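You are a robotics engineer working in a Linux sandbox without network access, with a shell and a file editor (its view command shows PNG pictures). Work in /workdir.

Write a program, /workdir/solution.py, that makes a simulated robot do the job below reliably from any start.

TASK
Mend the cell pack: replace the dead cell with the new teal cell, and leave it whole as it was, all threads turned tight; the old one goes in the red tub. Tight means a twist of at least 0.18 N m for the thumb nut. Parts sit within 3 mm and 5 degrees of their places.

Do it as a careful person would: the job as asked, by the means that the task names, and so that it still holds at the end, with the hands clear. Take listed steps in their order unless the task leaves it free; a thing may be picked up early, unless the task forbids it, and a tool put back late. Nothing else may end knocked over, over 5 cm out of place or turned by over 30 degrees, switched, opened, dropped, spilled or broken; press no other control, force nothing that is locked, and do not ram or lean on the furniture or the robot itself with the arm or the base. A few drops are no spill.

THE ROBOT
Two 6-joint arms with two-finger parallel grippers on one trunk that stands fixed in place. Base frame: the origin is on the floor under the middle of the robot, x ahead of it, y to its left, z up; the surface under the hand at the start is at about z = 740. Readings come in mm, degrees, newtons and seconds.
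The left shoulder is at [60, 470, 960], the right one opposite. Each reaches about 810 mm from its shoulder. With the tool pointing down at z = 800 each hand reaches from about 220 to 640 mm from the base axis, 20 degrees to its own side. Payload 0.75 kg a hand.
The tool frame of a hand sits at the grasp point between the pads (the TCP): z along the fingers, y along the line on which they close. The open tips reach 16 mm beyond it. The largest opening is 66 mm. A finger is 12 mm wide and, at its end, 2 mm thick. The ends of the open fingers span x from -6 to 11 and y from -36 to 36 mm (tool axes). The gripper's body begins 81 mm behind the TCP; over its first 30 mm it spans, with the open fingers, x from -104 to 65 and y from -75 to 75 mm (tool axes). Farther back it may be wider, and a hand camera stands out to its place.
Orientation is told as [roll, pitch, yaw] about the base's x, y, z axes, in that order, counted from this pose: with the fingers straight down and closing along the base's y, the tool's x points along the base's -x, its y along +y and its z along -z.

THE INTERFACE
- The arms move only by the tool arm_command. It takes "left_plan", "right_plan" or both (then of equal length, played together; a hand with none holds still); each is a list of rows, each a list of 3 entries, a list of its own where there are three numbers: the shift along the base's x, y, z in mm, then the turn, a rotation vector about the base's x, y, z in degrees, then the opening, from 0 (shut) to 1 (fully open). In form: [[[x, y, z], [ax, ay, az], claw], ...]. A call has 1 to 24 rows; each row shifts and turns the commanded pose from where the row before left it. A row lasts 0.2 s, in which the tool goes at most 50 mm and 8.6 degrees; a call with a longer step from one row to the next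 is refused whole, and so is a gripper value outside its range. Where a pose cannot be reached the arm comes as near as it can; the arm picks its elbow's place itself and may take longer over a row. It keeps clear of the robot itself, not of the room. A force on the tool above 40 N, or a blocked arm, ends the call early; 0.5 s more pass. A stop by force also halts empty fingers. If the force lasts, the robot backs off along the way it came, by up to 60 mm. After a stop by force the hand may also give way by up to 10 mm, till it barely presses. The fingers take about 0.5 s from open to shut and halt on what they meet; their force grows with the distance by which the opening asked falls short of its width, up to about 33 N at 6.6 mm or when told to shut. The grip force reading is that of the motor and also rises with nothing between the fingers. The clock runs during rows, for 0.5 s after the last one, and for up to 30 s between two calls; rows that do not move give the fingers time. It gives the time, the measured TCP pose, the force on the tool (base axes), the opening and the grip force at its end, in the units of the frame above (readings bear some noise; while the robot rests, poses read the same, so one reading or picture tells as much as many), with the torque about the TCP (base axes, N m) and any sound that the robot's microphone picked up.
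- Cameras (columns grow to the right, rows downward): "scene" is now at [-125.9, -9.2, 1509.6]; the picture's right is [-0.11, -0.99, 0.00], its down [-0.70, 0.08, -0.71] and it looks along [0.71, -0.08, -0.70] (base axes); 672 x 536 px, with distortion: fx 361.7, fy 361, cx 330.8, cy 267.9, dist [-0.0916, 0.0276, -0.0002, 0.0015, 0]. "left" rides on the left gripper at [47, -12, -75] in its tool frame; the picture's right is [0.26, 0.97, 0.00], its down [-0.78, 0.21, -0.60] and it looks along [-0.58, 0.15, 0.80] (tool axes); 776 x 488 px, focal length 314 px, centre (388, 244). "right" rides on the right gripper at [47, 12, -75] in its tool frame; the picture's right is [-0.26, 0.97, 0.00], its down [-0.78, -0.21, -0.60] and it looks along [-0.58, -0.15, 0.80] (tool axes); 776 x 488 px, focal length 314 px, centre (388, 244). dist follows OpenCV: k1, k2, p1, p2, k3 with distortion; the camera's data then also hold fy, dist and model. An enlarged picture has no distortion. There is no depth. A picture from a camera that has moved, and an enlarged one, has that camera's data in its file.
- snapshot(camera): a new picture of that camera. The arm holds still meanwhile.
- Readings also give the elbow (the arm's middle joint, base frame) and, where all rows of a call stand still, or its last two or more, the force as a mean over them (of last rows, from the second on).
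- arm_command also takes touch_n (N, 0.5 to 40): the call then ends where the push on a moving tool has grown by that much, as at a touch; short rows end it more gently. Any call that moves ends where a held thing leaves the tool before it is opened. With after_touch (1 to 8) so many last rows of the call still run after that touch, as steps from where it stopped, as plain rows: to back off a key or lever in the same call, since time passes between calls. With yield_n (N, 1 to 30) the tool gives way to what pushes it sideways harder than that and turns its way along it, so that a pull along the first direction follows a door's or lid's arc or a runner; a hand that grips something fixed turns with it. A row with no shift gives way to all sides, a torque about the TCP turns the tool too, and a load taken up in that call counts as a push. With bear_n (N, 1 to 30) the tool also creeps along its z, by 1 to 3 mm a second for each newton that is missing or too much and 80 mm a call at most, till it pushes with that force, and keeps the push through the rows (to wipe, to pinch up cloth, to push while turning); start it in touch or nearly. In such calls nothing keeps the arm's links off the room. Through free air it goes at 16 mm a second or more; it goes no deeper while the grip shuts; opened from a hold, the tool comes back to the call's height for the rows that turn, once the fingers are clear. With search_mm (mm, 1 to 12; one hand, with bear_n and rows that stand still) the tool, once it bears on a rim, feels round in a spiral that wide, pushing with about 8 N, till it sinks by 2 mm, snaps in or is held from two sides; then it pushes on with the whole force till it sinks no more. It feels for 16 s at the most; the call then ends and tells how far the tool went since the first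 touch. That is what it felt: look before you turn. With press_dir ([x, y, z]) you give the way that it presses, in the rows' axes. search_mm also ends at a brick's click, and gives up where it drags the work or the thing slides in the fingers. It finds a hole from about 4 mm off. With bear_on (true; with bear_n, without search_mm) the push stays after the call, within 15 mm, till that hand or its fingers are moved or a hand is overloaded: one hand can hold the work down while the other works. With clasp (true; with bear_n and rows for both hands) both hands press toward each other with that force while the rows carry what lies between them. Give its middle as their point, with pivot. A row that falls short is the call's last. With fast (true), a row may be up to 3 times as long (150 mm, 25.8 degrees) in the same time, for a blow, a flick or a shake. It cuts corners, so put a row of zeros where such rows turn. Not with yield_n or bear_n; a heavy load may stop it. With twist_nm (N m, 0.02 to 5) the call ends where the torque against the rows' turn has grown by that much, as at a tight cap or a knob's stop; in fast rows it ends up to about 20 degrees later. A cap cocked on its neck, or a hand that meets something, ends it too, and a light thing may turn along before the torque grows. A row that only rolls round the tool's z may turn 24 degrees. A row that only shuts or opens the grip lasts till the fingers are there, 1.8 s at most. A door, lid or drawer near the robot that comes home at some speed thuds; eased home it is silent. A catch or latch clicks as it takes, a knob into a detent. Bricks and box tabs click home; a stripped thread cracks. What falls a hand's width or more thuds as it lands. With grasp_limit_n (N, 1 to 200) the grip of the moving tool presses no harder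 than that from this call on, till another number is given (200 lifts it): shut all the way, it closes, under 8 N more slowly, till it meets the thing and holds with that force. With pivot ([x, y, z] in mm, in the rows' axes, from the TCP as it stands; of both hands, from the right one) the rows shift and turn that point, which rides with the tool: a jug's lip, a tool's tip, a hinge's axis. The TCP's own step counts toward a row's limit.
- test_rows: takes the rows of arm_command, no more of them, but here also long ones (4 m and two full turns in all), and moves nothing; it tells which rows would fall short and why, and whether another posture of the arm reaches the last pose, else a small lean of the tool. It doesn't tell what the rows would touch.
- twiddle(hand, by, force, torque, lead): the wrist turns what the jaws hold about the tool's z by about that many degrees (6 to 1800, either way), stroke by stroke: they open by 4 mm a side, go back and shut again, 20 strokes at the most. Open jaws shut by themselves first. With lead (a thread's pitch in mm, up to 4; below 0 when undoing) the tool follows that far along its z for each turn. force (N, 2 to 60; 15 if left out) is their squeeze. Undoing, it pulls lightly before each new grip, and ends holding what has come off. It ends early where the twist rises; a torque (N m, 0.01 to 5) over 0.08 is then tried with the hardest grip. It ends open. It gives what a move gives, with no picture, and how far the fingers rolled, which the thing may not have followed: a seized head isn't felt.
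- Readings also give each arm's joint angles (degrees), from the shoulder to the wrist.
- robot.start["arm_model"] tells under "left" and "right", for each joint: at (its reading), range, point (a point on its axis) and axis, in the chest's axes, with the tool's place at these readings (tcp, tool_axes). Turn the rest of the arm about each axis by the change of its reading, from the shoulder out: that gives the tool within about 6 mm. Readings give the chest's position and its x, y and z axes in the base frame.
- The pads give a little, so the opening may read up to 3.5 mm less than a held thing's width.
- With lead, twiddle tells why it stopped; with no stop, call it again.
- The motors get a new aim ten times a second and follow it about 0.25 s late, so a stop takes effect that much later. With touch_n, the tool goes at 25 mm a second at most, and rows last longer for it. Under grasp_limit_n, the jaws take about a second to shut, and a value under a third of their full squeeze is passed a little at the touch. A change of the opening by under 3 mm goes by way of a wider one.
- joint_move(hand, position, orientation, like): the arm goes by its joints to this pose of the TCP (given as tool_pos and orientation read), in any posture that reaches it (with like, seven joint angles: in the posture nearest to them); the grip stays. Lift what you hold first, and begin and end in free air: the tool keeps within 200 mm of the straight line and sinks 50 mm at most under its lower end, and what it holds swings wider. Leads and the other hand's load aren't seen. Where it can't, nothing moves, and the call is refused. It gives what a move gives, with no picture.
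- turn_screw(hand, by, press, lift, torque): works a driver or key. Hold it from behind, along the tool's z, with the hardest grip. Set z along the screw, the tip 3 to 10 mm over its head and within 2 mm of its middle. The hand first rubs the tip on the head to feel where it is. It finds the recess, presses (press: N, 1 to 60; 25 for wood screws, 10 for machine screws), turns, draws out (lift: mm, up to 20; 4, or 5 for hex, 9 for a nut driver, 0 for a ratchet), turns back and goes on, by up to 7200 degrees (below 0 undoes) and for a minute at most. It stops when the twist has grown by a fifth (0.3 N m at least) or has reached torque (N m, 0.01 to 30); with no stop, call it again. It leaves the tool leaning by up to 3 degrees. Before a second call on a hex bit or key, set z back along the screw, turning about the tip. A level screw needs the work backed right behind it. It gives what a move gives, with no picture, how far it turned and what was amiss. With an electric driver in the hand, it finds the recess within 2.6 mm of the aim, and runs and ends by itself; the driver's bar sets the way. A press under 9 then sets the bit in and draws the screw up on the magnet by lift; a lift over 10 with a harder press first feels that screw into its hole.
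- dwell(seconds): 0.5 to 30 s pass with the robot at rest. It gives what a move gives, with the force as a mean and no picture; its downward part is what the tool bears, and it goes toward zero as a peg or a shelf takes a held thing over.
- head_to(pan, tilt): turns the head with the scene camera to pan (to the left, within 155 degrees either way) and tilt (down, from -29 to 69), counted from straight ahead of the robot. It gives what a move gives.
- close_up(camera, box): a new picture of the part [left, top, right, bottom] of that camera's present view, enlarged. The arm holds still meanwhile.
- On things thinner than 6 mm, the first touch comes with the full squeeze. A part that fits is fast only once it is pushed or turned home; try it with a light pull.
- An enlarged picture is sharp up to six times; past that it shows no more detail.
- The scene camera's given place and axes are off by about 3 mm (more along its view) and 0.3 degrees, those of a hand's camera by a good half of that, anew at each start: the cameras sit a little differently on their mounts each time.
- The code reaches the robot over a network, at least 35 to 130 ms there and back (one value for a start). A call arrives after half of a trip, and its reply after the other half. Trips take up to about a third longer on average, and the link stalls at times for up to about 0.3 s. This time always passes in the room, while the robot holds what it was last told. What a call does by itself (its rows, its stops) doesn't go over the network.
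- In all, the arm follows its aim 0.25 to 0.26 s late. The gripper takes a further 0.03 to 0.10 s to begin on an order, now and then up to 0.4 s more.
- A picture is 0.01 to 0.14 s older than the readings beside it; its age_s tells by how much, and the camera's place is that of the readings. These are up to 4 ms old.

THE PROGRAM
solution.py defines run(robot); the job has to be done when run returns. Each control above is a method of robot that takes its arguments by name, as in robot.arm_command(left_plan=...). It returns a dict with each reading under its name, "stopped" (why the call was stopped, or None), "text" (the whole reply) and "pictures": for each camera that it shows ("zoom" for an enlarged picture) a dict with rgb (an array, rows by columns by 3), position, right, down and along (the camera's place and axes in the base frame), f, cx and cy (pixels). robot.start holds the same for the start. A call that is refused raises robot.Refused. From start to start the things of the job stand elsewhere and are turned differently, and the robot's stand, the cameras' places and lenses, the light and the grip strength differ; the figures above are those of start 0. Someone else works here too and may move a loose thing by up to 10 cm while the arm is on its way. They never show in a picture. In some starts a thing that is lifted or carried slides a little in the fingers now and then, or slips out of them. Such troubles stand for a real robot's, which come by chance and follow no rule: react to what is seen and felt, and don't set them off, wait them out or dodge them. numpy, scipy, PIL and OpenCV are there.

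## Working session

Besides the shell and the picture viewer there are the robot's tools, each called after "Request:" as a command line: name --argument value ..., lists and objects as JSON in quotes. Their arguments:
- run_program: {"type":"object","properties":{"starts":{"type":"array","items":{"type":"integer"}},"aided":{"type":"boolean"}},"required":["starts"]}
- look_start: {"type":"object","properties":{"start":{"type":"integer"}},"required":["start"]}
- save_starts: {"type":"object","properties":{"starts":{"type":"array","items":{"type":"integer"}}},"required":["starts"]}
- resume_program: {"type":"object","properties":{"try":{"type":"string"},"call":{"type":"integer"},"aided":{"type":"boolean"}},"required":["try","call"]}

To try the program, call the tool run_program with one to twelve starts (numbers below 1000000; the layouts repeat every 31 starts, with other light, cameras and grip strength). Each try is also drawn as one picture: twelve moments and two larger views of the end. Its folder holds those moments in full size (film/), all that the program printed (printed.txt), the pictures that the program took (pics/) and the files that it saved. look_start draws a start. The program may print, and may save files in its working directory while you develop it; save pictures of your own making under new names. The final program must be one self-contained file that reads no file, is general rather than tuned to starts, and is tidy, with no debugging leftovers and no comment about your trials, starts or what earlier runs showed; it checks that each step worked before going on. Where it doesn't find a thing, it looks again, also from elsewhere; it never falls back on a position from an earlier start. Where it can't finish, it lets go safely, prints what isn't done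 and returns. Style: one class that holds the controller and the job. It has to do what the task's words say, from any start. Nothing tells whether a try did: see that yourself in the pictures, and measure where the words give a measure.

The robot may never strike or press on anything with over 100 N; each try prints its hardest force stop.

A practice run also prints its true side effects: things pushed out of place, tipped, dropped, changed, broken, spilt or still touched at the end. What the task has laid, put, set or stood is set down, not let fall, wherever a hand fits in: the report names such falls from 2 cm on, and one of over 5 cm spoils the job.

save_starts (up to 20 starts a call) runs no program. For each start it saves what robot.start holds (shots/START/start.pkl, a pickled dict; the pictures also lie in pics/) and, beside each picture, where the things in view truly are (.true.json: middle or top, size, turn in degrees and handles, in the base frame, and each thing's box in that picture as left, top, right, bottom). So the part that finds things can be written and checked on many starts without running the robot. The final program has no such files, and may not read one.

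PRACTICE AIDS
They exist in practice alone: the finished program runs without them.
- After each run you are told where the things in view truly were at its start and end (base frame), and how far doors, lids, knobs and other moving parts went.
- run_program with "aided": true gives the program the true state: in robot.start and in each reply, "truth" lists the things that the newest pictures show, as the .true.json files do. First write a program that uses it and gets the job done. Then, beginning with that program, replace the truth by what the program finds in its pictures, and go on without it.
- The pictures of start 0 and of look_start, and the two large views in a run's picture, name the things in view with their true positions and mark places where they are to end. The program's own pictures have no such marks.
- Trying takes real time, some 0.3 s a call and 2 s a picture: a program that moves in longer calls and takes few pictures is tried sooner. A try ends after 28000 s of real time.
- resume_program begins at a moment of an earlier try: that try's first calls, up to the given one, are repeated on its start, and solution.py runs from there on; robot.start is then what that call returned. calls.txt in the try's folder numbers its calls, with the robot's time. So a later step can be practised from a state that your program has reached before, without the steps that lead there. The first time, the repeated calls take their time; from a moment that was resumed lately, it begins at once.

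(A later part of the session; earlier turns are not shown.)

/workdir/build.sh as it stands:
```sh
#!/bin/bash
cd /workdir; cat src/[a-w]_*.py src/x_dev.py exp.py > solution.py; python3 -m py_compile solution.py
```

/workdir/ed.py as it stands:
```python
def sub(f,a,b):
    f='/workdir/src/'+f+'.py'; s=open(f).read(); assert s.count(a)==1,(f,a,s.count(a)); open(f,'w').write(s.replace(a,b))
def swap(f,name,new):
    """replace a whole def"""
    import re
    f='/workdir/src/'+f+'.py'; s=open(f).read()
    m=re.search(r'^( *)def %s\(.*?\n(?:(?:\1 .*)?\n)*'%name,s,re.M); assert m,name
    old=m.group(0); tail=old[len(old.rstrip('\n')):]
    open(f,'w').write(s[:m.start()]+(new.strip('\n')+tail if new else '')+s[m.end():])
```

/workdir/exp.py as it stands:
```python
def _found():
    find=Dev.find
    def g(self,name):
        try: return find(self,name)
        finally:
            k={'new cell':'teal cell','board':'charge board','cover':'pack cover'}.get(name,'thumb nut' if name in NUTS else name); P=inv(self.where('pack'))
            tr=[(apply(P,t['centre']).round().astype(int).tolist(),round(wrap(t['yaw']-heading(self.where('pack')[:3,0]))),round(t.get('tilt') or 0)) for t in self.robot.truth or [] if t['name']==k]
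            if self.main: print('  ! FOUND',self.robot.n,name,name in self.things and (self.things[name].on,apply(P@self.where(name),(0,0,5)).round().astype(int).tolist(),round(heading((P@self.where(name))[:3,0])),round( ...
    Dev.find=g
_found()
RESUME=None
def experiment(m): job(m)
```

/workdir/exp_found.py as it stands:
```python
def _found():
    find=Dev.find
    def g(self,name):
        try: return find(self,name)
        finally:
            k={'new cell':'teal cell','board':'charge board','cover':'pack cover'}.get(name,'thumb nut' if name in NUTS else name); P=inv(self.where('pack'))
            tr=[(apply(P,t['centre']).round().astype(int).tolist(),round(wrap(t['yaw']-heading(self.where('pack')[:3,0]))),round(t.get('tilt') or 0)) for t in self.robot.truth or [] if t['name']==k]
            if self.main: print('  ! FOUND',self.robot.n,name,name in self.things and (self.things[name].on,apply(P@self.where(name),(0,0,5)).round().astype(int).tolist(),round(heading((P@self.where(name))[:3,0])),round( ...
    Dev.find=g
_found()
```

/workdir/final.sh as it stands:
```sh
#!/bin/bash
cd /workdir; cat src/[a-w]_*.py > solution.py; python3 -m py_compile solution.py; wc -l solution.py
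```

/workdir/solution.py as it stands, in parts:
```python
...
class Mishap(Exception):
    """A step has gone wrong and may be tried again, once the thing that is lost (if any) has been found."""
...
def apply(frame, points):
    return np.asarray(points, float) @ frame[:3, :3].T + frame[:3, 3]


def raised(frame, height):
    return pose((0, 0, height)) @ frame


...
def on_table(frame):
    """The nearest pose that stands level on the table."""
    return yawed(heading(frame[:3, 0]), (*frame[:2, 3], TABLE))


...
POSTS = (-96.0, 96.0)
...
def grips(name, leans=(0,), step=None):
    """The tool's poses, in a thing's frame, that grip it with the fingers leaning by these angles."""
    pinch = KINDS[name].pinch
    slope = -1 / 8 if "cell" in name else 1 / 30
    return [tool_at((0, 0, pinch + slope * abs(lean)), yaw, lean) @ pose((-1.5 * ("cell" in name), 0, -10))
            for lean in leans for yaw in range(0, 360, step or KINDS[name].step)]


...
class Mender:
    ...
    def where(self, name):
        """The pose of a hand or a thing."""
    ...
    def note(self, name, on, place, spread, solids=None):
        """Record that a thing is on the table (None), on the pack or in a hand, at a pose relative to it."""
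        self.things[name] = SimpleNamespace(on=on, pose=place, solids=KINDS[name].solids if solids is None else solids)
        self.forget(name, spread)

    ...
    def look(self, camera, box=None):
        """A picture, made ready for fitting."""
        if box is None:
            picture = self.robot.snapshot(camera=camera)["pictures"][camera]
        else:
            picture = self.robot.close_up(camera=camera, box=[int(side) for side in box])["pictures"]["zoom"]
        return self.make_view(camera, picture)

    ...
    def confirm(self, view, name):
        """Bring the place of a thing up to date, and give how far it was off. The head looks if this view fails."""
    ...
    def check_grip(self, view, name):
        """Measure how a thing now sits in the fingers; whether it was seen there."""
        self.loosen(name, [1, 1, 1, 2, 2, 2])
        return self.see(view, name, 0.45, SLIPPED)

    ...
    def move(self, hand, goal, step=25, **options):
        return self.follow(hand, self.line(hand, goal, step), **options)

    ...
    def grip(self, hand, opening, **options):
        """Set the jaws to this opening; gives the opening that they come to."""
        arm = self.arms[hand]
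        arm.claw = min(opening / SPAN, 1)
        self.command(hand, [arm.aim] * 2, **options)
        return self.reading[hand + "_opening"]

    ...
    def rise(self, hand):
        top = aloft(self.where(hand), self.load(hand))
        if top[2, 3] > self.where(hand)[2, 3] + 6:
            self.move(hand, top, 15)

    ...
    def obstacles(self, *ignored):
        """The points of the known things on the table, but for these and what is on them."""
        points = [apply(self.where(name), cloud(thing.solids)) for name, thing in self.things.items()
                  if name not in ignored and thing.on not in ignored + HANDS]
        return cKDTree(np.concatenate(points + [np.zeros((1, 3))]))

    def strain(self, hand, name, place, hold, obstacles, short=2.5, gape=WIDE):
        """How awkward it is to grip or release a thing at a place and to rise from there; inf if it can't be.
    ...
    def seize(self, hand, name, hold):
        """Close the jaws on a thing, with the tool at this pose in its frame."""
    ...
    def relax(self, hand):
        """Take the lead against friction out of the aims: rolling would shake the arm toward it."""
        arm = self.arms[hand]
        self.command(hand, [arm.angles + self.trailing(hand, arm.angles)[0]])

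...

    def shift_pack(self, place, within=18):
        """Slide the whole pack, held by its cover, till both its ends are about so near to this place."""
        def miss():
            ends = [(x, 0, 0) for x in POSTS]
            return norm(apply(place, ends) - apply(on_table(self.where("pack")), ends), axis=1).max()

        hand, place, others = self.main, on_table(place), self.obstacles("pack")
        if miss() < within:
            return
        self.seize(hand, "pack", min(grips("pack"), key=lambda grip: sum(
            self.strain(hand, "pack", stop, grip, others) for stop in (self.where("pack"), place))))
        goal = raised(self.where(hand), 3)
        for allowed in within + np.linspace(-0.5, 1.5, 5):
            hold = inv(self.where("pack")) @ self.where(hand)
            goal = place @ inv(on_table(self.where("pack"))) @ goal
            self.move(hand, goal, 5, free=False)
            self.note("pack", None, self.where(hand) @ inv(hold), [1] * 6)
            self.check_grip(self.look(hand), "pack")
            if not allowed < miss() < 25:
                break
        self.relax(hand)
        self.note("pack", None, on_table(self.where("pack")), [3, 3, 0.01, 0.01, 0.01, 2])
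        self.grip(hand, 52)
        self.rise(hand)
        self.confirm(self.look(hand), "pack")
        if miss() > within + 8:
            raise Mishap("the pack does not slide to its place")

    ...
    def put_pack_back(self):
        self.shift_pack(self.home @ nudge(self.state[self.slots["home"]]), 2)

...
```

```bash
cd /workdir && cut -c1-120 runs/050_start408/log.txt; cat exp_found.py > exp.py && printf 'RESUME=None\ndef experiment(m): job(m)\n' >> exp.py && ./build.sh && (OMP_NUM_THREADS=1 python3 mock.py 0 > /tmp/m0.txt 2>&1 & OMP_NUM_THREADS=1 python3 mock.py 9 > /tmp/m9.txt 2>&1; wait); for s in 0 9; do cat /tmp/m$s.txt | tail -n 3; grep "again\|Error" /tmp/mock$s/log.txt; sed -n '/MARK 16/,$p' /tmp/mock$s/log.txt | cut -c1-120; done
```

```text
MARK 16 put the pack back 429 t 956.8
  fit 433 left pack 572 0.99  [ 1.   0.6 -0.1  0.  -0.1 -0. ]
   miss [ 2.1  1.9  0.  -0.   0.  -2.8] [15.0, -8.9, -1.6]
  settle 434 1 [ 0.4  1.2 -0.9] [-0.7 -0.4 -1.2 -0.2  0.2 -0.5] F 7 3
  descend 435 left [477. 218. 842.] yaw -109 lean 0 [ 29.  34.  82.   7.  64. -79.] 0.0s
  fit 437 left pack 569 0.97  [-0.2 -0.  -0.1 -0.1 -0.1 -0. ]
  seize 437 32.7 33.1 0.8s
  fit 439 left pack 574 0.98  [ 0.5  0.5 -0.1  0.3 -0.3 -0.2]
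  fit 441 left pack 576 0.98  [-0.1  0.3 -0.1  0.2  0.  -0.5]
  fit 443 left pack 574 0.97  [-0.1 -0.1  0.  -0.   0.1 -0. ]
  fit 445 left pack 572 0.98  [-0.3 -0.2 -0.  -0.1  0.1  0.4]
  fit 447 left pack 572 0.98  [-0.4 -0.  -0.  -0.   0.2  0.1]
  fit 451 left pack 586 0.99  [-1.1  0.8 -0.1  0.  -0.1  0. ]
   miss [ 4.7  3.2 -0.   0.  -0.  -1.5] [-0.5, 0.5, -6.5]
MARK 17 clear the hands 451 t 984.0
MARK end 452 t 988.6
cpu 3.763152302
{'new cell': ('pack', np.float64(0.0)), 'board': ('pack', np.float64(0.0)), 'cover': ('pack', np.float64(0.0)), 'first nut': ('pack', np.float64(0.0)), 'second nut': ('pack', np.float64(0.0)), 'dead cell': (None, np.float64(221.5))} [ 30.21 -18.22   9.  ] {'first nut': 0, 'second nut': 0, 'new cell': 6.5, 'board': 6.5, 'cover': 6.5}
MARK 16 put the pack back 435 t 559.3999999999902
  fit 439 left pack 590 1.00  [ 0.  0. -0. -0. -0.  0.]
  settle 440 0 [ 0.5  0.6 -0.9] [ 0.5  0.6 -0.9 -0.  -0.   0.1] F 1 1
  descend 440 left [451. 205. 842.] yaw -93 lean 0 [ 34.  32.  86.  -0.  62. -59.] 0.0s
  fit 442 left pack 608 1.00  [ 0.  -0.1  0.  -0.  -0.  -0. ]
  seize 442 33 0.1 2.7s
  fit 444 left pack 606 1.00  [ 0. -0.  0. -0. -0.  0.]
  fit 448 left pack 551 1.00  [ 0.   0.1  0.   0.  -0.  -0. ]
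MARK 17 clear the hands 448 t 573.9999999999935
MARK end 449 t 578.3999999999945
cpu 140.705176772
{'new cell': ('pack', np.float64(0.0)), 'board': ('pack', np.float64(0.0)), 'cover': ('pack', np.float64(0.0)), 'first nut': ('pack', np.float64(0.0)), 'second nut': ('pack', np.float64(0.0)), 'dead cell': (None, np.float64(384.7))} [ 38.61 -14.08   9.  ] {'first nut': 0, 'second nut': 0, 'new cell': 6.5, 'board': 6.5, 'cover': 6.5}
MARK 16 put the pack back 423 t 522.5999999999818
  fit 427 left pack 594 1.00  [-0.   0.1  0.   0.  -0.   0. ]
  settle 428 0 [ 0.3  0.7 -1. ] [ 0.3  0.7 -1.   0.  -0.   0.1] F 0 0
  descend 428 left [435. 251. 842.] yaw -43 lean 0 [ 30.  25.  97.   0.  57. -13.] 0.0s
  fit 430 left pack 614 1.00  [-0. -0.  0. -0. -0. -0.]
  seize 430 33 0.1 2.5s
  fit 432 left pack 614 1.00  [ 0. -0.  0. -0. -0. -0.]
  fit 436 left pack 552 1.00  [ 0.  0. -0.  0. -0. -0.]
MARK 17 clear the hands 436 t 534.9999999999847
MARK end 437 t 538.5999999999855
cpu 126.133567402
```

```bash
cd /workdir && cat > e16.py <<'EOF'
from ed import *
swap('h_job','shift_pack','''    def shift_pack(self, place, near_enough=18):
        """Slide the whole pack, held by its cover, to this place; a second move makes up for the drag."""
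        def miss():
            ends = [(x, 0, 0) for x in POSTS]
            return norm(apply(place, ends) - apply(on_table(self.where("pack")), ends), axis=1).max()

        hand, place, others = self.main, on_table(place), self.obstacles("pack")
        if miss() < near_enough:
            return
        self.seize(hand, "pack", min(grips("pack"), key=lambda grip: sum(
            self.strain(hand, "pack", stop, grip, others) for stop in (self.where("pack"), place))))
        goal = raised(self.where(hand), 3)
        for _ in range(2):
            hold = inv(self.where("pack")) @ self.where(hand)
            goal = place @ inv(on_table(self.where("pack"))) @ goal
            self.move(hand, goal, 5, free=False)
            self.note("pack", None, self.where(hand) @ inv(hold), [1] * 6)
            self.check_grip(self.look(hand), "pack")
            if not near_enough / 3 < miss() < 25:
                break
        self.relax(hand)
        self.note("pack", None, on_table(self.where("pack")), [3, 3, 0.01, 0.01, 0.01, 2])
        self.grip(hand, 52)
        self.rise(hand)
        self.confirm(self.look(hand), "pack")
        if miss() > 22:
            raise Mishap("the pack does not slide to its place")
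''')
sub('h_job','["home"]]), 2)','["home"]]), 5)')
EOF
python3 e16.py; ./final.sh; awk 'length>120{print FILENAME": "FNR": "length}' solution.py; python3 -m pyflakes solution.py 2>&1 | head; python3 - <<'EOF'
import ast,re
src=open('/workdir/solution.py').read(); t=ast.parse(src)
names=[n.name for n in ast.walk(t) if isinstance(n,(ast.FunctionDef,ast.ClassDef))]+[x.id for n in t.body if isinstance(n,ast.Assign) for y in n.targets for x in ast.walk(y) if isinstance(x,ast.Name)]
print('unused',[n for n in names if len(re.findall(r'\b%s\b'%n,src))<2])
print([k for k in re.findall(r'(\w+)=\(\d+, \d+, \d+\)',src) if '"%s"'%k not in src])
print([l for l in src.split('\n') if 'print(' in l or 'open(' in l])
print([i for i,l in enumerate(src.split('\n')) if l!=l.rstrip()])
print([m.start() for m in re.finditer(r'\n\n\n    ',src)], [src[m.start()-60:m.end()+60] for m in re.finditer(r'\n\n\n\n',src)], [src[m.start()-60:m.end()+60] for m in re.finditer(r'[^\n]\n    (def |# ---)',src) if 'staticmethod' not in src[m.start()-20:m.end()]][:5])
EOF
```

```text
1822 solution.py
python3.13: No module named pyflakes
unused []
['shift', 'turn', 'shift', 'turn']
['                print("%s; trying again" % mishap)', '            print("The pack is mended.")', '            print("Stopped: %s. Not done: %s." % (reason, "; ".join(step[0] for step in steps)))']
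[]
[38423] [] ['       raise Mishap("the %s lies the other way round" % name)\n    # ------------------------------------------------------------ mo']
```

```bash
cd /workdir && python3 - <<'EOF'
s=open('src/d_state.py').read().rstrip('\n')+'\n'; open('src/d_state.py','w').write(s)
s=open('src/d_then_find.py').read().strip('\n'); open('src/d_then_find.py','w').write('\n'+s+'\n')
s=open('src/e_move.py').read().strip('\n'); open('src/e_move.py','w').write('\n'+s+'\n')
EOF
./build.sh && (OMP_NUM_THREADS=1 python3 mock.py 5 > /tmp/m5.txt 2>&1 & OMP_NUM_THREADS=1 python3 mock.py 22 > /tmp/m22.txt 2>&1; wait); for s in 5 22; do tail -n 1 /tmp/m$s.txt | cut -c1-300; grep "again\|Error\|MARK end" /tmp/mock$s/log.txt; done; ./final.sh; python3 - <<'EOF'
import re
src=open('/workdir/solution.py').read()
print([m.start() for m in re.finditer(r'\n\n\n    ',src)], [src[m.start()-60:m.end()+60] for m in re.finditer(r'[^\n]\n    (def |# ---)',src) if 'staticmethod' not in src[m.start()-20:m.end()]][:5])
EOF
md5sum solution.py; rm -rf src_051; cp -r src src_051
```

```text
{'new cell': ('pack', np.float64(0.0)), 'board': ('pack', np.float64(0.0)), 'cover': ('pack', np.float64(0.0)), 'first nut': ('pack', np.float64(0.0)), 'second nut': ('pack', np.float64(0.0)), 'dead cell': (None, np.float64(253.7))} [22.97 30.72  9.  ] {'first nut': 0, 'second nut': 0, 'new cell': 6
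MARK end 415 t 537.7999999999853
{'new cell': ('pack', np.float64(0.0)), 'board': ('pack', np.float64(0.0)), 'cover': ('pack', np.float64(0.0)), 'first nut': ('pack', np.float64(0.0)), 'second nut': ('pack', np.float64(0.0)), 'dead cell': (None, np.float64(340.6))} [37.62 16.57  9.  ] {'first nut': 0, 'second nut': 0, 'new cell': 6
MARK end 419 t 541.5999999999862
1822 solution.py
[] []
baaa8395a8f01cc90393fd05347184ab  solution.py
```

Request:
run_program --starts '[1001,1002,1003,1004,1005,1006,1007,1008,1009,1010,1011,1012]'

```text
start 1001: the program ran to its end; ended at 916 s after 453 calls; force stops 0; side effects: none; picture: runs/051_start1001/film.png
truly, at the start (base frame, mm): cell pack base middle [496.0, 202.0, 794.0], turned -43.0 degrees; teal cell middle [449.0, 246.0, 785.0], turned -43.0 degrees; teal cell middle [468.0, 229.0, 785.0], turned -43.0 degrees; teal cell middle [487.0, 211.0, 785.0], turned -43.0 degrees; teal cell middle [529.0, 8.0, 772.0], turned -175.0 degrees; teal cell middle [525.0, 176.0, 785.0], turned -43.0 degrees; teal cell middle [544.0, 158.0, 785.0], turned -43.0 degrees; cell spacer middle [496.0, 202.0, 805.0], turned -43.0 degrees; charge board middle [496.0, 202.0, 823.0], turned -43.0 degrees; pack cover middle [496.0, 202.0, 832.0], turned -43.0 degrees; thumb nut middle [426.0, 267.0, 844.0], turned -43.0 degrees; thumb nut middle [567.0, 137.0, 844.0], turned -43.0 degrees; dead cell middle [506.0, 193.0, 785.0], turned -43.0 degrees; red tub top [382.0, -128.0, 744.0], turned -90.0 degrees; reject tub middle [382.0, -128.0, 757.0], turned -90.0 degrees; turbine casing middle [362.0, 525.0, 762.0], turned 180.0 degrees
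truly, at the end (base frame, mm): cell pack base middle [497.0, 202.0, 794.0], turned -42.0 degrees; teal cell middle [450.0, 246.0, 785.0], turned -42.0 degrees; teal cell middle [469.0, 228.0, 785.0], turned -42.0 degrees; teal cell middle [488.0, 211.0, 785.0], turned -42.0 degrees; teal cell middle [507.0, 193.0, 785.0], turned -63.0 degrees; teal cell middle [526.0, 176.0, 785.0], turned -42.0 degrees; teal cell middle [546.0, 158.0, 785.0], turned -42.0 degrees; cell spacer middle [498.0, 202.0, 805.0], turned -42.0 degrees; charge board middle [497.0, 201.0, 823.0], turned -42.0 degrees; pack cover middle [498.0, 202.0, 832.0], turned -42.0 degrees; thumb nut middle [426.0, 266.0, 844.0], turned -139.0 degrees; thumb nut middle [568.0, 137.0, 844.0], turned -27.0 degrees; dead cell middle [383.0, -151.0, 753.0], turned -3.0 degrees; red tub top [382.0, -128.0, 744.0], turned -90.0 degrees; turbine casing middle [362.0, 525.0, 762.0], turned 180.0 degrees; spacer ring middle [337.0, 632.0, 760.0], turned -90.0 degrees
The pack is mended.

start 1002: the program ran to its end; ended at 984 s after 451 calls; force stops 0; side effects: none; picture: runs/051_start1002/film.png
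truly, at the start (base frame, mm): cell pack base middle [549.0, 216.0, 794.0], turned -122.0 degrees; teal cell middle [584.0, 271.0, 785.0], turned -122.0 degrees; teal cell middle [570.0, 249.0, 785.0], turned -122.0 degrees; teal cell middle [556.0, 227.0, 785.0], turned -122.0 degrees; teal cell middle [558.0, 29.0, 772.0], turned -151.0 degrees; teal cell middle [529.0, 183.0, 785.0], turned -122.0 degrees; teal cell middle [515.0, 161.0, 785.0], turned -122.0 degrees; cell spacer middle [549.0, 216.0, 805.0], turned -122.0 degrees; charge board middle [549.0, 216.0, 823.0], turned -122.0 degrees; pack cover middle [549.0, 216.0, 832.0], turned -122.0 degrees; thumb nut middle [600.0, 297.0, 844.0], turned -122.0 degrees; thumb nut middle [499.0, 135.0, 844.0], turned -122.0 degrees; dead cell middle [543.0, 205.0, 785.0], turned -122.0 degrees; red tub top [432.0, -128.0, 744.0], turned -90.0 degrees; reject tub middle [432.0, -128.0, 757.0], turned -90.0 degrees; turbine casing middle [412.0, 525.0, 762.0], turned 180.0 degrees
truly, at the end (base frame, mm): cell pack base middle [546.0, 214.0, 794.0], turned -122.0 degrees; teal cell middle [581.0, 268.0, 785.0], turned -122.0 degrees; teal cell middle [567.0, 246.0, 785.0], turned -122.0 degrees; teal cell middle [553.0, 225.0, 785.0], turned -122.0 degrees; teal cell middle [539.0, 202.0, 785.0], turned 87.0 degrees; teal cell middle [526.0, 181.0, 785.0], turned -122.0 degrees; teal cell middle [512.0, 159.0, 785.0], turned -122.0 degrees; cell spacer middle [546.0, 213.0, 805.0], turned -122.0 degrees; charge board middle [546.0, 215.0, 823.0], turned -122.0 degrees; pack cover middle [547.0, 214.0, 832.0], turned -122.0 degrees; thumb nut middle [597.0, 295.0, 844.0], turned 128.0 degrees; thumb nut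 middle [495.0, 133.0, 844.0], turned 143.0 degrees; dead cell middle [445.0, -148.0, 753.0], turned 12.0 degrees; red tub top [432.0, -128.0, 744.0], turned -90.0 degrees; spacer ring middle [387.0, 632.0, 760.0], turned -90.0 degrees; turbine casing middle [412.0, 525.0, 762.0], turned 180.0 degrees
The pack is mended.

start 1003: the program ran to its end; ended at 1033 s after 505 calls; force stops 0; side effects: none; picture: runs/051_start1003/film.png
truly, at the start (base frame, mm): cell pack base middle [434.0, 95.0, 794.0], turned -131.0 degrees; teal cell middle [477.0, 144.0, 785.0], turned -131.0 degrees; teal cell middle [460.0, 125.0, 785.0], turned -131.0 degrees; teal cell middle [443.0, 105.0, 785.0], turned -131.0 degrees; teal cell middle [530.0, -115.0, 772.0], turned 168.0 degrees; teal cell middle [408.0, 66.0, 785.0], turned -131.0 degrees; teal cell middle [391.0, 47.0, 785.0], turned -131.0 degrees; cell spacer middle [434.0, 95.0, 805.0], turned -131.0 degrees; charge board middle [434.0, 96.0, 823.0], turned -131.0 degrees; pack cover middle [434.0, 95.0, 832.0], turned -131.0 degrees; thumb nut middle [498.0, 167.0, 844.0], turned -131.0 degrees; thumb nut middle [370.0, 23.0, 844.0], turned -131.0 degrees; dead cell middle [425.0, 86.0, 785.0], turned -131.0 degrees; red tub top [399.0, -161.0, 744.0], turned -110.0 degrees; reject tub middle [399.0, -161.0, 757.0], turned -110.0 degrees; cell holder middle [537.0, -228.0, 750.0], turned -90.0 degrees
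truly, at the end (base frame, mm): cell pack base middle [434.0, 95.0, 794.0], turned -131.0 degrees; teal cell middle [476.0, 144.0, 785.0], turned -130.0 degrees; teal cell middle [459.0, 124.0, 785.0], turned -130.0 degrees; teal cell middle [442.0, 104.0, 785.0], turned -131.0 degrees; teal cell middle [425.0, 85.0, 785.0], turned -31.0 degrees; teal cell middle [409.0, 65.0, 785.0], turned -130.0 degrees; teal cell middle [392.0, 45.0, 785.0], turned -131.0 degrees; cell spacer middle [433.0, 94.0, 805.0], turned -131.0 degrees; charge board middle [433.0, 95.0, 823.0], turned -131.0 degrees; pack cover middle [434.0, 95.0, 832.0], turned -131.0 degrees; thumb nut middle [496.0, 167.0, 844.0], turned 34.0 degrees; thumb nut middle [371.0, 22.0, 844.0], turned -32.0 degrees; dead cell middle [414.0, -177.0, 753.0], turned 18.0 degrees; red tub top [399.0, -161.0, 744.0], turned -110.0 degrees; spacer ring middle [337.0, 532.0, 760.0], turned -90.0 degrees; spacer ring middle [395.0, 532.0, 760.0], turned -90.0 degrees
The pack is mended.

start 1004: the program ran to its end; ended at 952 s after 455 calls; force stops 0; side effects: none; picture: runs/051_start1004/film.png
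truly, at the start (base frame, mm): cell pack base middle [465.0, 239.0, 794.0], turned -99.0 degrees; teal cell middle [475.0, 304.0, 785.0], turned -99.0 degrees; teal cell middle [471.0, 278.0, 785.0], turned -99.0 degrees; teal cell middle [467.0, 252.0, 785.0], turned -99.0 degrees; teal cell middle [575.0, 134.0, 772.0], turned 104.0 degrees; teal cell middle [458.0, 201.0, 785.0], turned -99.0 degrees; teal cell middle [454.0, 175.0, 785.0], turned -99.0 degrees; cell spacer middle [465.0, 239.0, 805.0], turned -99.0 degrees; charge board middle [464.0, 239.0, 823.0], turned -99.0 degrees; pack cover middle [465.0, 239.0, 832.0], turned -99.0 degrees; thumb nut middle [480.0, 334.0, 844.0], turned -99.0 degrees; thumb nut middle [449.0, 145.0, 844.0], turned -99.0 degrees; dead cell middle [463.0, 227.0, 785.0], turned -99.0 degrees; red tub top [432.0, -78.0, 744.0], turned -90.0 degrees; reject tub middle [432.0, -78.0, 757.0], turned -90.0 degrees; turbine casing middle [412.0, 575.0, 762.0], turned -180.0 degrees
truly, at the end (base frame, mm): cell pack base middle [466.0, 241.0, 794.0], turned -97.0 degrees; teal cell middle [473.0, 305.0, 785.0], turned -97.0 degrees; teal cell middle [470.0, 280.0, 785.0], turned -97.0 degrees; teal cell middle [467.0, 254.0, 785.0], turned -97.0 degrees; teal cell middle [464.0, 229.0, 785.0], turned 117.0 degrees; teal cell middle [461.0, 202.0, 785.0], turned -97.0 degrees; teal cell middle [458.0, 177.0, 785.0], turned -97.0 degrees; cell spacer middle [465.0, 241.0, 805.0], turned -97.0 degrees; charge board middle [466.0, 241.0, 823.0], turned -97.0 degrees; pack cover middle [466.0, 241.0, 832.0], turned -97.0 degrees; thumb nut middle [477.0, 336.0, 844.0], turned 141.0 degrees; thumb nut middle [454.0, 146.0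, 844.0], turned -176.0 degrees; dead cell middle [435.0, -91.0, 753.0], turned 176.0 degrees; red tub top [432.0, -78.0, 744.0], turned -90.0 degrees; turbine casing middle [412.0, 575.0, 762.0], turned -180.0 degrees; spacer ring middle [387.0, 682.0, 760.0], turned -90.0 degrees
The pack is mended.

start 1005: the program ran to its end; ended at 917 s after 449 calls; force stops 0; side effects: none; picture: runs/051_start1005/film.png
truly, at the start (base frame, mm): cell pack base middle [526.0, 211.0, 794.0], turned -68.0 degrees; teal cell middle [501.0, 271.0, 785.0], turned -68.0 degrees; teal cell middle [511.0, 247.0, 785.0], turned -68.0 degrees; teal cell middle [521.0, 223.0, 785.0], turned -68.0 degrees; teal cell middle [580.0, 24.0, 772.0], turned 15.0 degrees; teal cell middle [540.0, 175.0, 785.0], turned -68.0 degrees; teal cell middle [550.0, 150.0, 785.0], turned -68.0 degrees; cell spacer middle [526.0, 211.0, 805.0], turned -68.0 degrees; charge board middle [525.0, 210.0, 823.0], turned -68.0 degrees; pack cover middle [526.0, 211.0, 832.0], turned -68.0 degrees; thumb nut middle [489.0, 299.0, 844.0], turned -68.0 degrees; thumb nut middle [562.0, 122.0, 844.0], turned -68.0 degrees; dead cell middle [531.0, 199.0, 785.0], turned -68.0 degrees; red tub top [447.0, -20.0, 744.0], turned 59.0 degrees; reject tub middle [447.0, -20.0, 757.0], turned 59.0 degrees; turbine casing middle [412.0, 525.0, 762.0], turned 180.0 degrees
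truly, at the end (base frame, mm): cell pack base middle [525.0, 212.0, 794.0], turned -67.0 degrees; teal cell middle [500.0, 272.0, 785.0], turned -67.0 degrees; teal cell middle [510.0, 248.0, 785.0], turned -67.0 degrees; teal cell middle [520.0, 224.0, 785.0], turned -67.0 degrees; teal cell middle [531.0, 200.0, 785.0], turned 82.0 degrees; teal cell middle [540.0, 176.0, 785.0], turned -67.0 degrees; teal cell middle [550.0, 152.0, 785.0], turned -67.0 degrees; cell spacer middle [526.0, 212.0, 805.0], turned -67.0 degrees; charge board middle [525.0, 211.0, 823.0], turned -67.0 degrees; pack cover middle [526.0, 211.0, 832.0], turned -67.0 degrees; thumb nut middle [488.0, 300.0, 844.0], turned -146.0 degrees; thumb nut middle [562.0, 123.0, 844.0], turned -27.0 degrees; dead cell middle [459.0, -28.0, 753.0], turned 75.0 degrees; red tub top [447.0, -20.0, 744.0], turned 59.0 degrees; spacer ring middle [387.0, 632.0, 760.0], turned -90.0 degrees; turbine casing middle [412.0, 525.0, 762.0], turned 180.0 degrees
The pack is mended.

start 1006: the program ran to its end; ended at 980 s after 459 calls; force stops 0; side effects: none; picture: runs/051_start1006/film.png
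truly, at the start (base frame, mm): cell pack base middle [442.0, 135.0, 794.0], turned -95.0 degrees; teal cell middle [448.0, 200.0, 785.0], turned -95.0 degrees; teal cell middle [445.0, 174.0, 785.0], turned -95.0 degrees; teal cell middle [443.0, 148.0, 785.0], turned -95.0 degrees; teal cell middle [527.0, -71.0, 772.0], turned -83.0 degrees; teal cell middle [438.0, 96.0, 785.0], turned -95.0 degrees; teal cell middle [436.0, 71.0, 785.0], turned -95.0 degrees; cell spacer middle [442.0, 135.0, 805.0], turned -95.0 degrees; charge board middle [441.0, 135.0, 823.0], turned -95.0 degrees; pack cover middle [442.0, 135.0, 832.0], turned -95.0 degrees; thumb nut middle [451.0, 231.0, 844.0], turned -95.0 degrees; thumb nut middle [433.0, 40.0, 844.0], turned -95.0 degrees; dead cell middle [441.0, 122.0, 785.0], turned -95.0 degrees; red tub top [382.0, -178.0, 744.0], turned -90.0 degrees; reject tub middle [382.0, -178.0, 757.0], turned -90.0 degrees; turbine casing middle [362.0, 475.0, 762.0], turned -180.0 degrees
truly, at the end (base frame, mm): cell pack base middle [443.0, 136.0, 794.0], turned -95.0 degrees; teal cell middle [448.0, 200.0, 785.0], turned -95.0 degrees; teal cell middle [446.0, 175.0, 785.0], turned -95.0 degrees; teal cell middle [444.0, 149.0, 785.0], turned -95.0 degrees; teal cell middle [442.0, 123.0, 785.0], turned -19.0 degrees; teal cell middle [439.0, 97.0, 785.0], turned -95.0 degrees; teal cell middle [437.0, 71.0, 785.0], turned -95.0 degrees; cell spacer middle [443.0, 136.0, 805.0], turned -95.0 degrees; charge board middle [442.0, 136.0, 823.0], turned -95.0 degrees; pack cover middle [443.0, 136.0, 832.0], turned -95.0 degrees; thumb nut middle [451.0, 232.0, 844.0], turned 39.0 degrees; thumb nut middle [434.0, 40.0, 844.0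], turned -162.0 degrees; dead cell middle [394.0, -191.0, 753.0], turned -163.0 degrees; red tub top [382.0, -178.0, 744.0], turned -90.0 degrees; spacer ring middle [337.0, 582.0, 760.0], turned -90.0 degrees; turbine casing middle [362.0, 475.0, 762.0], turned -180.0 degrees
The pack is mended.

start 1007: the program ran to its end; ended at 996 s after 494 calls; force stops 0; side effects: none; picture: runs/051_start1007/film.png
truly, at the start (base frame, mm): cell pack base middle [453.0, 52.0, 794.0], turned -89.0 degrees; teal cell middle [451.0, 117.0, 785.0], turned -89.0 degrees; teal cell middle [452.0, 91.0, 785.0], turned -89.0 degrees; teal cell middle [452.0, 65.0, 785.0], turned -89.0 degrees; teal cell middle [565.0, -54.0, 772.0], turned 152.0 degrees; teal cell middle [454.0, 13.0, 785.0], turned -89.0 degrees; teal cell middle [454.0, -13.0, 785.0], turned -89.0 degrees; cell spacer middle [453.0, 52.0, 805.0], turned -89.0 degrees; charge board middle [452.0, 52.0, 823.0], turned -89.0 degrees; pack cover middle [453.0, 52.0, 832.0], turned -89.0 degrees; thumb nut middle [451.0, 148.0, 844.0], turned -89.0 degrees; thumb nut middle [455.0, -44.0, 844.0], turned -89.0 degrees; dead cell middle [453.0, 39.0, 785.0], turned -89.0 degrees; red tub top [382.0, -228.0, 744.0], turned -90.0 degrees; reject tub middle [382.0, -228.0, 757.0], turned -90.0 degrees; turbine casing middle [362.0, 425.0, 762.0], turned 180.0 degrees
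truly, at the end (base frame, mm): cell pack base middle [455.0, 53.0, 794.0], turned -88.0 degrees; teal cell middle [453.0, 118.0, 785.0], turned -88.0 degrees; teal cell middle [453.0, 92.0, 785.0], turned -88.0 degrees; teal cell middle [454.0, 66.0, 785.0], turned -88.0 degrees; teal cell middle [455.0, 40.0, 785.0], turned 159.0 degrees; teal cell middle [456.0, 14.0, 785.0], turned -88.0 degrees; teal cell middle [457.0, -12.0, 785.0], turned -88.0 degrees; cell spacer middle [455.0, 52.0, 805.0], turned -88.0 degrees; charge board middle [454.0, 52.0, 823.0], turned -88.0 degrees; pack cover middle [455.0, 53.0, 832.0], turned -88.0 degrees; thumb nut middle [452.0, 149.0, 844.0], turned -154.0 degrees; thumb nut middle [458.0, -43.0, 844.0], turned -135.0 degrees; dead cell middle [393.0, -235.0, 753.0], turned 168.0 degrees; red tub top [382.0, -228.0, 744.0], turned -90.0 degrees; spacer ring middle [337.0, 532.0, 760.0], turned -90.0 degrees; spacer ring middle [395.0, 532.0, 760.0], turned -90.0 degrees
the board has slipped from the fingers; trying again
The pack is mended.

start 1008: the program ran to its end; ended at 852 s after 392 calls; force stops 0; side effects: none; picture: runs/051_start1008/film.png
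truly, at the start (base frame, mm): cell pack base middle [472.0, 326.0, 794.0], turned -145.0 degrees; teal cell middle [525.0, 363.0, 785.0], turned -145.0 degrees; teal cell middle [504.0, 348.0, 785.0], turned -145.0 degrees; teal cell middle [483.0, 333.0, 785.0], turned -145.0 degrees; teal cell middle [317.0, 151.0, 772.0], turned -109.0 degrees; teal cell middle [440.0, 303.0, 785.0], turned -145.0 degrees; teal cell middle [419.0, 288.0, 785.0], turned -145.0 degrees; cell spacer middle [472.0, 326.0, 805.0], turned -145.0 degrees; pack cover middle [472.0, 326.0, 832.0], turned -145.0 degrees; thumb nut middle [551.0, 381.0, 844.0], turned -145.0 degrees; thumb nut middle [394.0, 270.0, 844.0], turned -145.0 degrees; dead cell middle [462.0, 318.0, 785.0], turned -145.0 degrees; red tub top [414.0, -71.0, 744.0], turned -105.0 degrees; reject tub middle [414.0, -71.0, 757.0], turned -105.0 degrees; cell holder middle [537.0, -78.0, 750.0], turned -90.0 degrees; turbine casing middle [362.0, 575.0, 762.0], turned 180.0 degrees
truly, at the end (base frame, mm): cell pack base middle [474.0, 325.0, 794.0], turned -145.0 degrees; teal cell middle [526.0, 362.0, 785.0], turned -145.0 degrees; teal cell middle [505.0, 347.0, 785.0], turned -145.0 degrees; teal cell middle [484.0, 332.0, 785.0], turned -145.0 degrees; teal cell middle [463.0, 317.0, 785.0], turned -35.0 degrees; teal cell middle [442.0, 302.0, 785.0], turned -145.0 degrees; teal cell middle [421.0, 287.0, 785.0], turned -145.0 degrees; cell spacer middle [473.0, 325.0, 805.0], turned -145.0 degrees; charge board middle [474.0, 325.0, 823.0], turned -145.0 degrees; pack cover middle [474.0, 325.0, 832.0], turned -145.0 degrees; thumb nut middle [552.0, 380.0, 844.0], turned 25.0 degrees; thumb nut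 middle [395.0, 269.0, 844.0], turned 95.0 degrees; dead cell middle [422.0, -87.0, 753.0], turned 173.0 degrees; red tub top [414.0, -71.0, 744.0], turned -105.0 degrees; turbine casing middle [362.0, 575.0, 762.0], turned 180.0 degrees; spacer ring middle [337.0, 682.0, 760.0], turned -90.0 degrees
The pack is mended.

start 1009: the program ran to its end; ended at 981 s after 450 calls; force stops 0; side effects: none; picture: runs/051_start1009/film.png
truly, at the start (base frame, mm): cell pack base middle [455.0, 97.0, 794.0], turned -117.0 degrees; teal cell middle [485.0, 154.0, 785.0], turned -117.0 degrees; teal cell middle [473.0, 131.0, 785.0], turned -117.0 degrees; teal cell middle [461.0, 108.0, 785.0], turned -117.0 degrees; teal cell middle [622.0, 148.0, 772.0], turned -23.0 degrees; teal cell middle [437.0, 62.0, 785.0], turned -117.0 degrees; teal cell middle [425.0, 39.0, 785.0], turned -117.0 degrees; cell spacer middle [455.0, 97.0, 805.0], turned -117.0 degrees; charge board middle [455.0, 97.0, 823.0], turned -117.0 degrees; pack cover middle [455.0, 97.0, 832.0], turned -117.0 degrees; thumb nut middle [499.0, 182.0, 844.0], turned -117.0 degrees; thumb nut middle [411.0, 11.0, 844.0], turned -117.0 degrees; dead cell middle [449.0, 85.0, 785.0], turned -117.0 degrees; red tub top [382.0, -128.0, 744.0], turned -90.0 degrees; reject tub middle [382.0, -128.0, 757.0], turned -90.0 degrees; cell holder middle [537.0, -128.0, 750.0], turned -90.0 degrees
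truly, at the end (base frame, mm): cell pack base middle [457.0, 99.0, 794.0], turned -117.0 degrees; teal cell middle [486.0, 156.0, 785.0], turned -117.0 degrees; teal cell middle [475.0, 133.0, 785.0], turned -117.0 degrees; teal cell middle [463.0, 110.0, 785.0], turned -117.0 degrees; teal cell middle [452.0, 88.0, 785.0], turned -15.0 degrees; teal cell middle [440.0, 64.0, 785.0], turned -117.0 degrees; teal cell middle [429.0, 41.0, 785.0], turned -117.0 degrees; cell spacer middle [458.0, 99.0, 805.0], turned -116.0 degrees; charge board middle [456.0, 99.0, 823.0], turned -116.0 degrees; pack cover middle [458.0, 99.0, 832.0], turned -116.0 degrees; thumb nut middle [500.0, 185.0, 844.0], turned 75.0 degrees; thumb nut middle [414.0, 13.0, 844.0], turned 45.0 degrees; dead cell middle [386.0, -149.0, 753.0], turned -1.0 degrees; red tub top [382.0, -128.0, 744.0], turned -90.0 degrees; turbine casing middle [362.0, 525.0, 762.0], turned 180.0 degrees; spacer ring middle [337.0, 632.0, 760.0], turned -90.0 degrees
The pack is mended.

start 1010: the program ran to its end; ended at 1017 s after 475 calls; force stops 0; side effects: none; picture: runs/051_start1010/film.png
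truly, at the start (base frame, mm): cell pack base middle [560.0, 164.0, 794.0], turned -124.0 degrees; teal cell middle [596.0, 218.0, 785.0], turned -124.0 degrees; teal cell middle [581.0, 196.0, 785.0], turned -124.0 degrees; teal cell middle [567.0, 175.0, 785.0], turned -124.0 degrees; teal cell middle [694.0, -72.0, 772.0], turned -179.0 degrees; teal cell middle [538.0, 132.0, 785.0], turned -124.0 degrees; teal cell middle [523.0, 110.0, 785.0], turned -124.0 degrees; cell spacer middle [560.0, 164.0, 805.0], turned -124.0 degrees; charge board middle [559.0, 164.0, 823.0], turned -124.0 degrees; pack cover middle [560.0, 164.0, 832.0], turned -124.0 degrees; thumb nut middle [613.0, 243.0, 844.0], turned -124.0 degrees; thumb nut middle [506.0, 84.0, 844.0], turned -124.0 degrees; dead cell middle [552.0, 153.0, 785.0], turned -124.0 degrees; red tub top [510.0, -36.0, 744.0], turned 10.0 degrees; reject tub middle [510.0, -36.0, 757.0], turned 10.0 degrees; turbine casing middle [462.0, 475.0, 762.0], turned -180.0 degrees
truly, at the end (base frame, mm): cell pack base middle [561.0, 164.0, 794.0], turned -125.0 degrees; teal cell middle [597.0, 218.0, 785.0], turned -124.0 degrees; teal cell middle [583.0, 197.0, 785.0], turned -124.0 degrees; teal cell middle [568.0, 175.0, 785.0], turned -124.0 degrees; teal cell middle [554.0, 154.0, 785.0], turned 111.0 degrees; teal cell middle [539.0, 132.0, 785.0], turned -125.0 degrees; teal cell middle [524.0, 111.0, 785.0], turned -125.0 degrees; cell spacer middle [561.0, 164.0, 805.0], turned -124.0 degrees; charge board middle [561.0, 164.0, 823.0], turned -124.0 degrees; pack cover middle [561.0, 164.0, 832.0], turned -124.0 degrees; thumb nut middle [615.0, 244.0, 844.0], turned 111.0 degrees; thumb nut middle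 [506.0, 85.0, 844.0], turned 162.0 degrees; dead cell middle [529.0, -48.0, 753.0], turned 70.0 degrees; red tub top [510.0, -36.0, 744.0], turned 10.0 degrees; reject tub middle [510.0, -36.0, 757.0], turned 10.0 degrees; leaflet middle [826.0, 182.0, 873.0], turned -85.0 degrees
the left hand cannot reach its goal; trying again
the left hand cannot reach its goal; trying again
the left hand cannot reach its goal; trying again
the left hand cannot reach its goal; trying again
the left hand cannot reach its goal; trying again
the left hand cannot reach its goal; trying again
the left hand cannot reach its goal; trying again
the left hand cannot reach its goal; trying again
Stopped: the left hand cannot reach its goal. Not done: put the pack back; clear the hands.
the left hand cannot reach its goal; trying again
the left hand cannot reach its goal; trying again
the left hand cannot reach its goal; trying again
the left hand cannot reach its goal; trying again
the left hand cannot reach its goal; trying again
the left hand cannot reach its goal; trying again
the left hand cannot reach its goal; trying again
the left hand cannot reach its goal; trying again

start 1011: the program ran to its end; ended at 947 s after 454 calls; force stops 0; side effects: none; picture: runs/051_start1011/film.png
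truly, at the start (base frame, mm): cell pack base middle [465.0, 160.0, 794.0], turned -62.0 degrees; teal cell middle [435.0, 217.0, 785.0], turned -62.0 degrees; teal cell middle [447.0, 194.0, 785.0], turned -62.0 degrees; teal cell middle [459.0, 171.0, 785.0], turned -62.0 degrees; teal cell middle [668.0, 84.0, 772.0], turned -92.0 degrees; teal cell middle [484.0, 125.0, 785.0], turned -62.0 degrees; teal cell middle [496.0, 102.0, 785.0], turned -62.0 degrees; cell spacer middle [465.0, 160.0, 805.0], turned -62.0 degrees; charge board middle [465.0, 160.0, 823.0], turned -62.0 degrees; pack cover middle [465.0, 160.0, 832.0], turned -62.0 degrees; thumb nut middle [420.0, 245.0, 844.0], turned -62.0 degrees; thumb nut middle [510.0, 75.0, 844.0], turned -62.0 degrees; dead cell middle [471.0, 148.0, 785.0], turned -62.0 degrees; red tub top [432.0, -128.0, 744.0], turned -90.0 degrees; reject tub middle [432.0, -128.0, 757.0], turned -90.0 degrees; turbine casing middle [412.0, 525.0, 762.0], turned 180.0 degrees
truly, at the end (base frame, mm): cell pack base middle [465.0, 162.0, 794.0], turned -62.0 degrees; teal cell middle [435.0, 219.0, 785.0], turned -62.0 degrees; teal cell middle [447.0, 196.0, 785.0], turned -62.0 degrees; teal cell middle [459.0, 174.0, 785.0], turned -62.0 degrees; teal cell middle [472.0, 151.0, 785.0], turned -27.0 degrees; teal cell middle [484.0, 128.0, 785.0], turned -62.0 degrees; teal cell middle [496.0, 105.0, 785.0], turned -62.0 degrees; cell spacer middle [466.0, 162.0, 805.0], turned -62.0 degrees; charge board middle [465.0, 161.0, 823.0], turned -62.0 degrees; pack cover middle [466.0, 162.0, 832.0], turned -62.0 degrees; thumb nut middle [420.0, 246.0, 844.0], turned -107.0 degrees; thumb nut middle [511.0, 77.0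, 844.0], turned 179.0 degrees; dead cell middle [445.0, -151.0, 753.0], turned 12.0 degrees; red tub top [432.0, -128.0, 744.0], turned -90.0 degrees; spacer ring middle [387.0, 632.0, 760.0], turned -90.0 degrees; turbine casing middle [412.0, 525.0, 762.0], turned 180.0 degrees
The pack is mended.

start 1012: the program ran to its end; ended at 936 s after 463 calls; force stops 0; side effects: none; picture: runs/051_start1012/film.png
truly, at the start (base frame, mm): cell pack base middle [434.0, 171.0, 794.0], turned -37.0 degrees; teal cell middle [382.0, 210.0, 785.0], turned -37.0 degrees; teal cell middle [403.0, 194.0, 785.0], turned -37.0 degrees; teal cell middle [424.0, 179.0, 785.0], turned -37.0 degrees; teal cell middle [466.0, 25.0, 772.0], turned -141.0 degrees; teal cell middle [465.0, 147.0, 785.0], turned -37.0 degrees; teal cell middle [486.0, 132.0, 785.0], turned -37.0 degrees; cell spacer middle [434.0, 171.0, 805.0], turned -37.0 degrees; charge board middle [434.0, 170.0, 823.0], turned -37.0 degrees; pack cover middle [434.0, 171.0, 832.0], turned -37.0 degrees; thumb nut middle [357.0, 228.0, 844.0], turned -37.0 degrees; thumb nut middle [511.0, 113.0, 844.0], turned -37.0 degrees; dead cell middle [444.0, 163.0, 785.0], turned -37.0 degrees; red tub top [382.0, -78.0, 744.0], turned -90.0 degrees; reject tub middle [382.0, -78.0, 757.0], turned -90.0 degrees; turbine casing middle [362.0, 575.0, 762.0], turned 180.0 degrees
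truly, at the end (base frame, mm): cell pack base middle [434.0, 171.0, 794.0], turned -36.0 degrees; teal cell middle [382.0, 209.0, 785.0], turned -36.0 degrees; teal cell middle [403.0, 194.0, 785.0], turned -36.0 degrees; teal cell middle [423.0, 178.0, 785.0], turned -36.0 degrees; teal cell middle [444.0, 163.0, 785.0], turned -134.0 degrees; teal cell middle [465.0, 148.0, 785.0], turned -36.0 degrees; teal cell middle [487.0, 132.0, 785.0], turned -36.0 degrees; cell spacer middle [434.0, 171.0, 805.0], turned -36.0 degrees; charge board middle [434.0, 170.0, 823.0], turned -36.0 degrees; pack cover middle [434.0, 170.0, 832.0], turned -36.0 degrees; thumb nut middle [356.0, 227.0, 844.0], turned 154.0 degrees; thumb nut middle [511.0, 114.0, 844.0], turned 123.0 degrees; dead cell middle [382.0, -103.0, 753.0], turned 171.0 degrees; red tub top [382.0, -78.0, 744.0], turned -90.0 degrees; turbine casing middle [362.0, 575.0, 762.0], turned 180.0 degrees; spacer ring middle [337.0, 682.0, 760.0], turned -90.0 degrees
The pack is mended.
```

```bash
cd /workdir; ls runs/051_start1010 runs/051_start1010/film; tail -n 14 runs/051_start1010/calls.txt; ls runs/051_start1010/pics | tail -n 4; cat runs/051_start1010/pics/$(ls runs/051_start1010/pics | grep json | tail -n 1) | tr -d '\n ' | cut -c1-400
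```

```text
runs/051_start1010:
calls.txt
film
film.png
pics
printed.txt
solution.py

runs/051_start1010/film:
00_0s.png
01_27s.png
02_54s.png
03_115s.png
04_163s.png
05_234s.png
06_296s.png
07_433s.png
08_600s.png
09_783s.png
10_870s.png
11_1017s.png
462 989.7 s arm_command
463 995.2 s arm_command
464 998.6 s arm_command
465 998.7 s snapshot
466 1003.1 s arm_command
467 1004.5 s arm_command
468 1005.7 s arm_command
469 1005.8 s snapshot
470 1009.7 s arm_command
471 1009.8 s snapshot
472 1011.6 s arm_command
473 1011.7 s snapshot
474 1016.2 s arm_command
475 1017.4 s arm_command
521_left.json
521_left.png
523_left.json
523_left.png
{"position":[577.2,192.5,923.4],"right":[0.9207,-0.3895,0.0252],"down":[-0.3488,-0.7921,0.5009],"along":[-0.1752,-0.4699,-0.8651],"f":313.6,"cx":388.0,"cy":244.0,"age_s":0.034}
```

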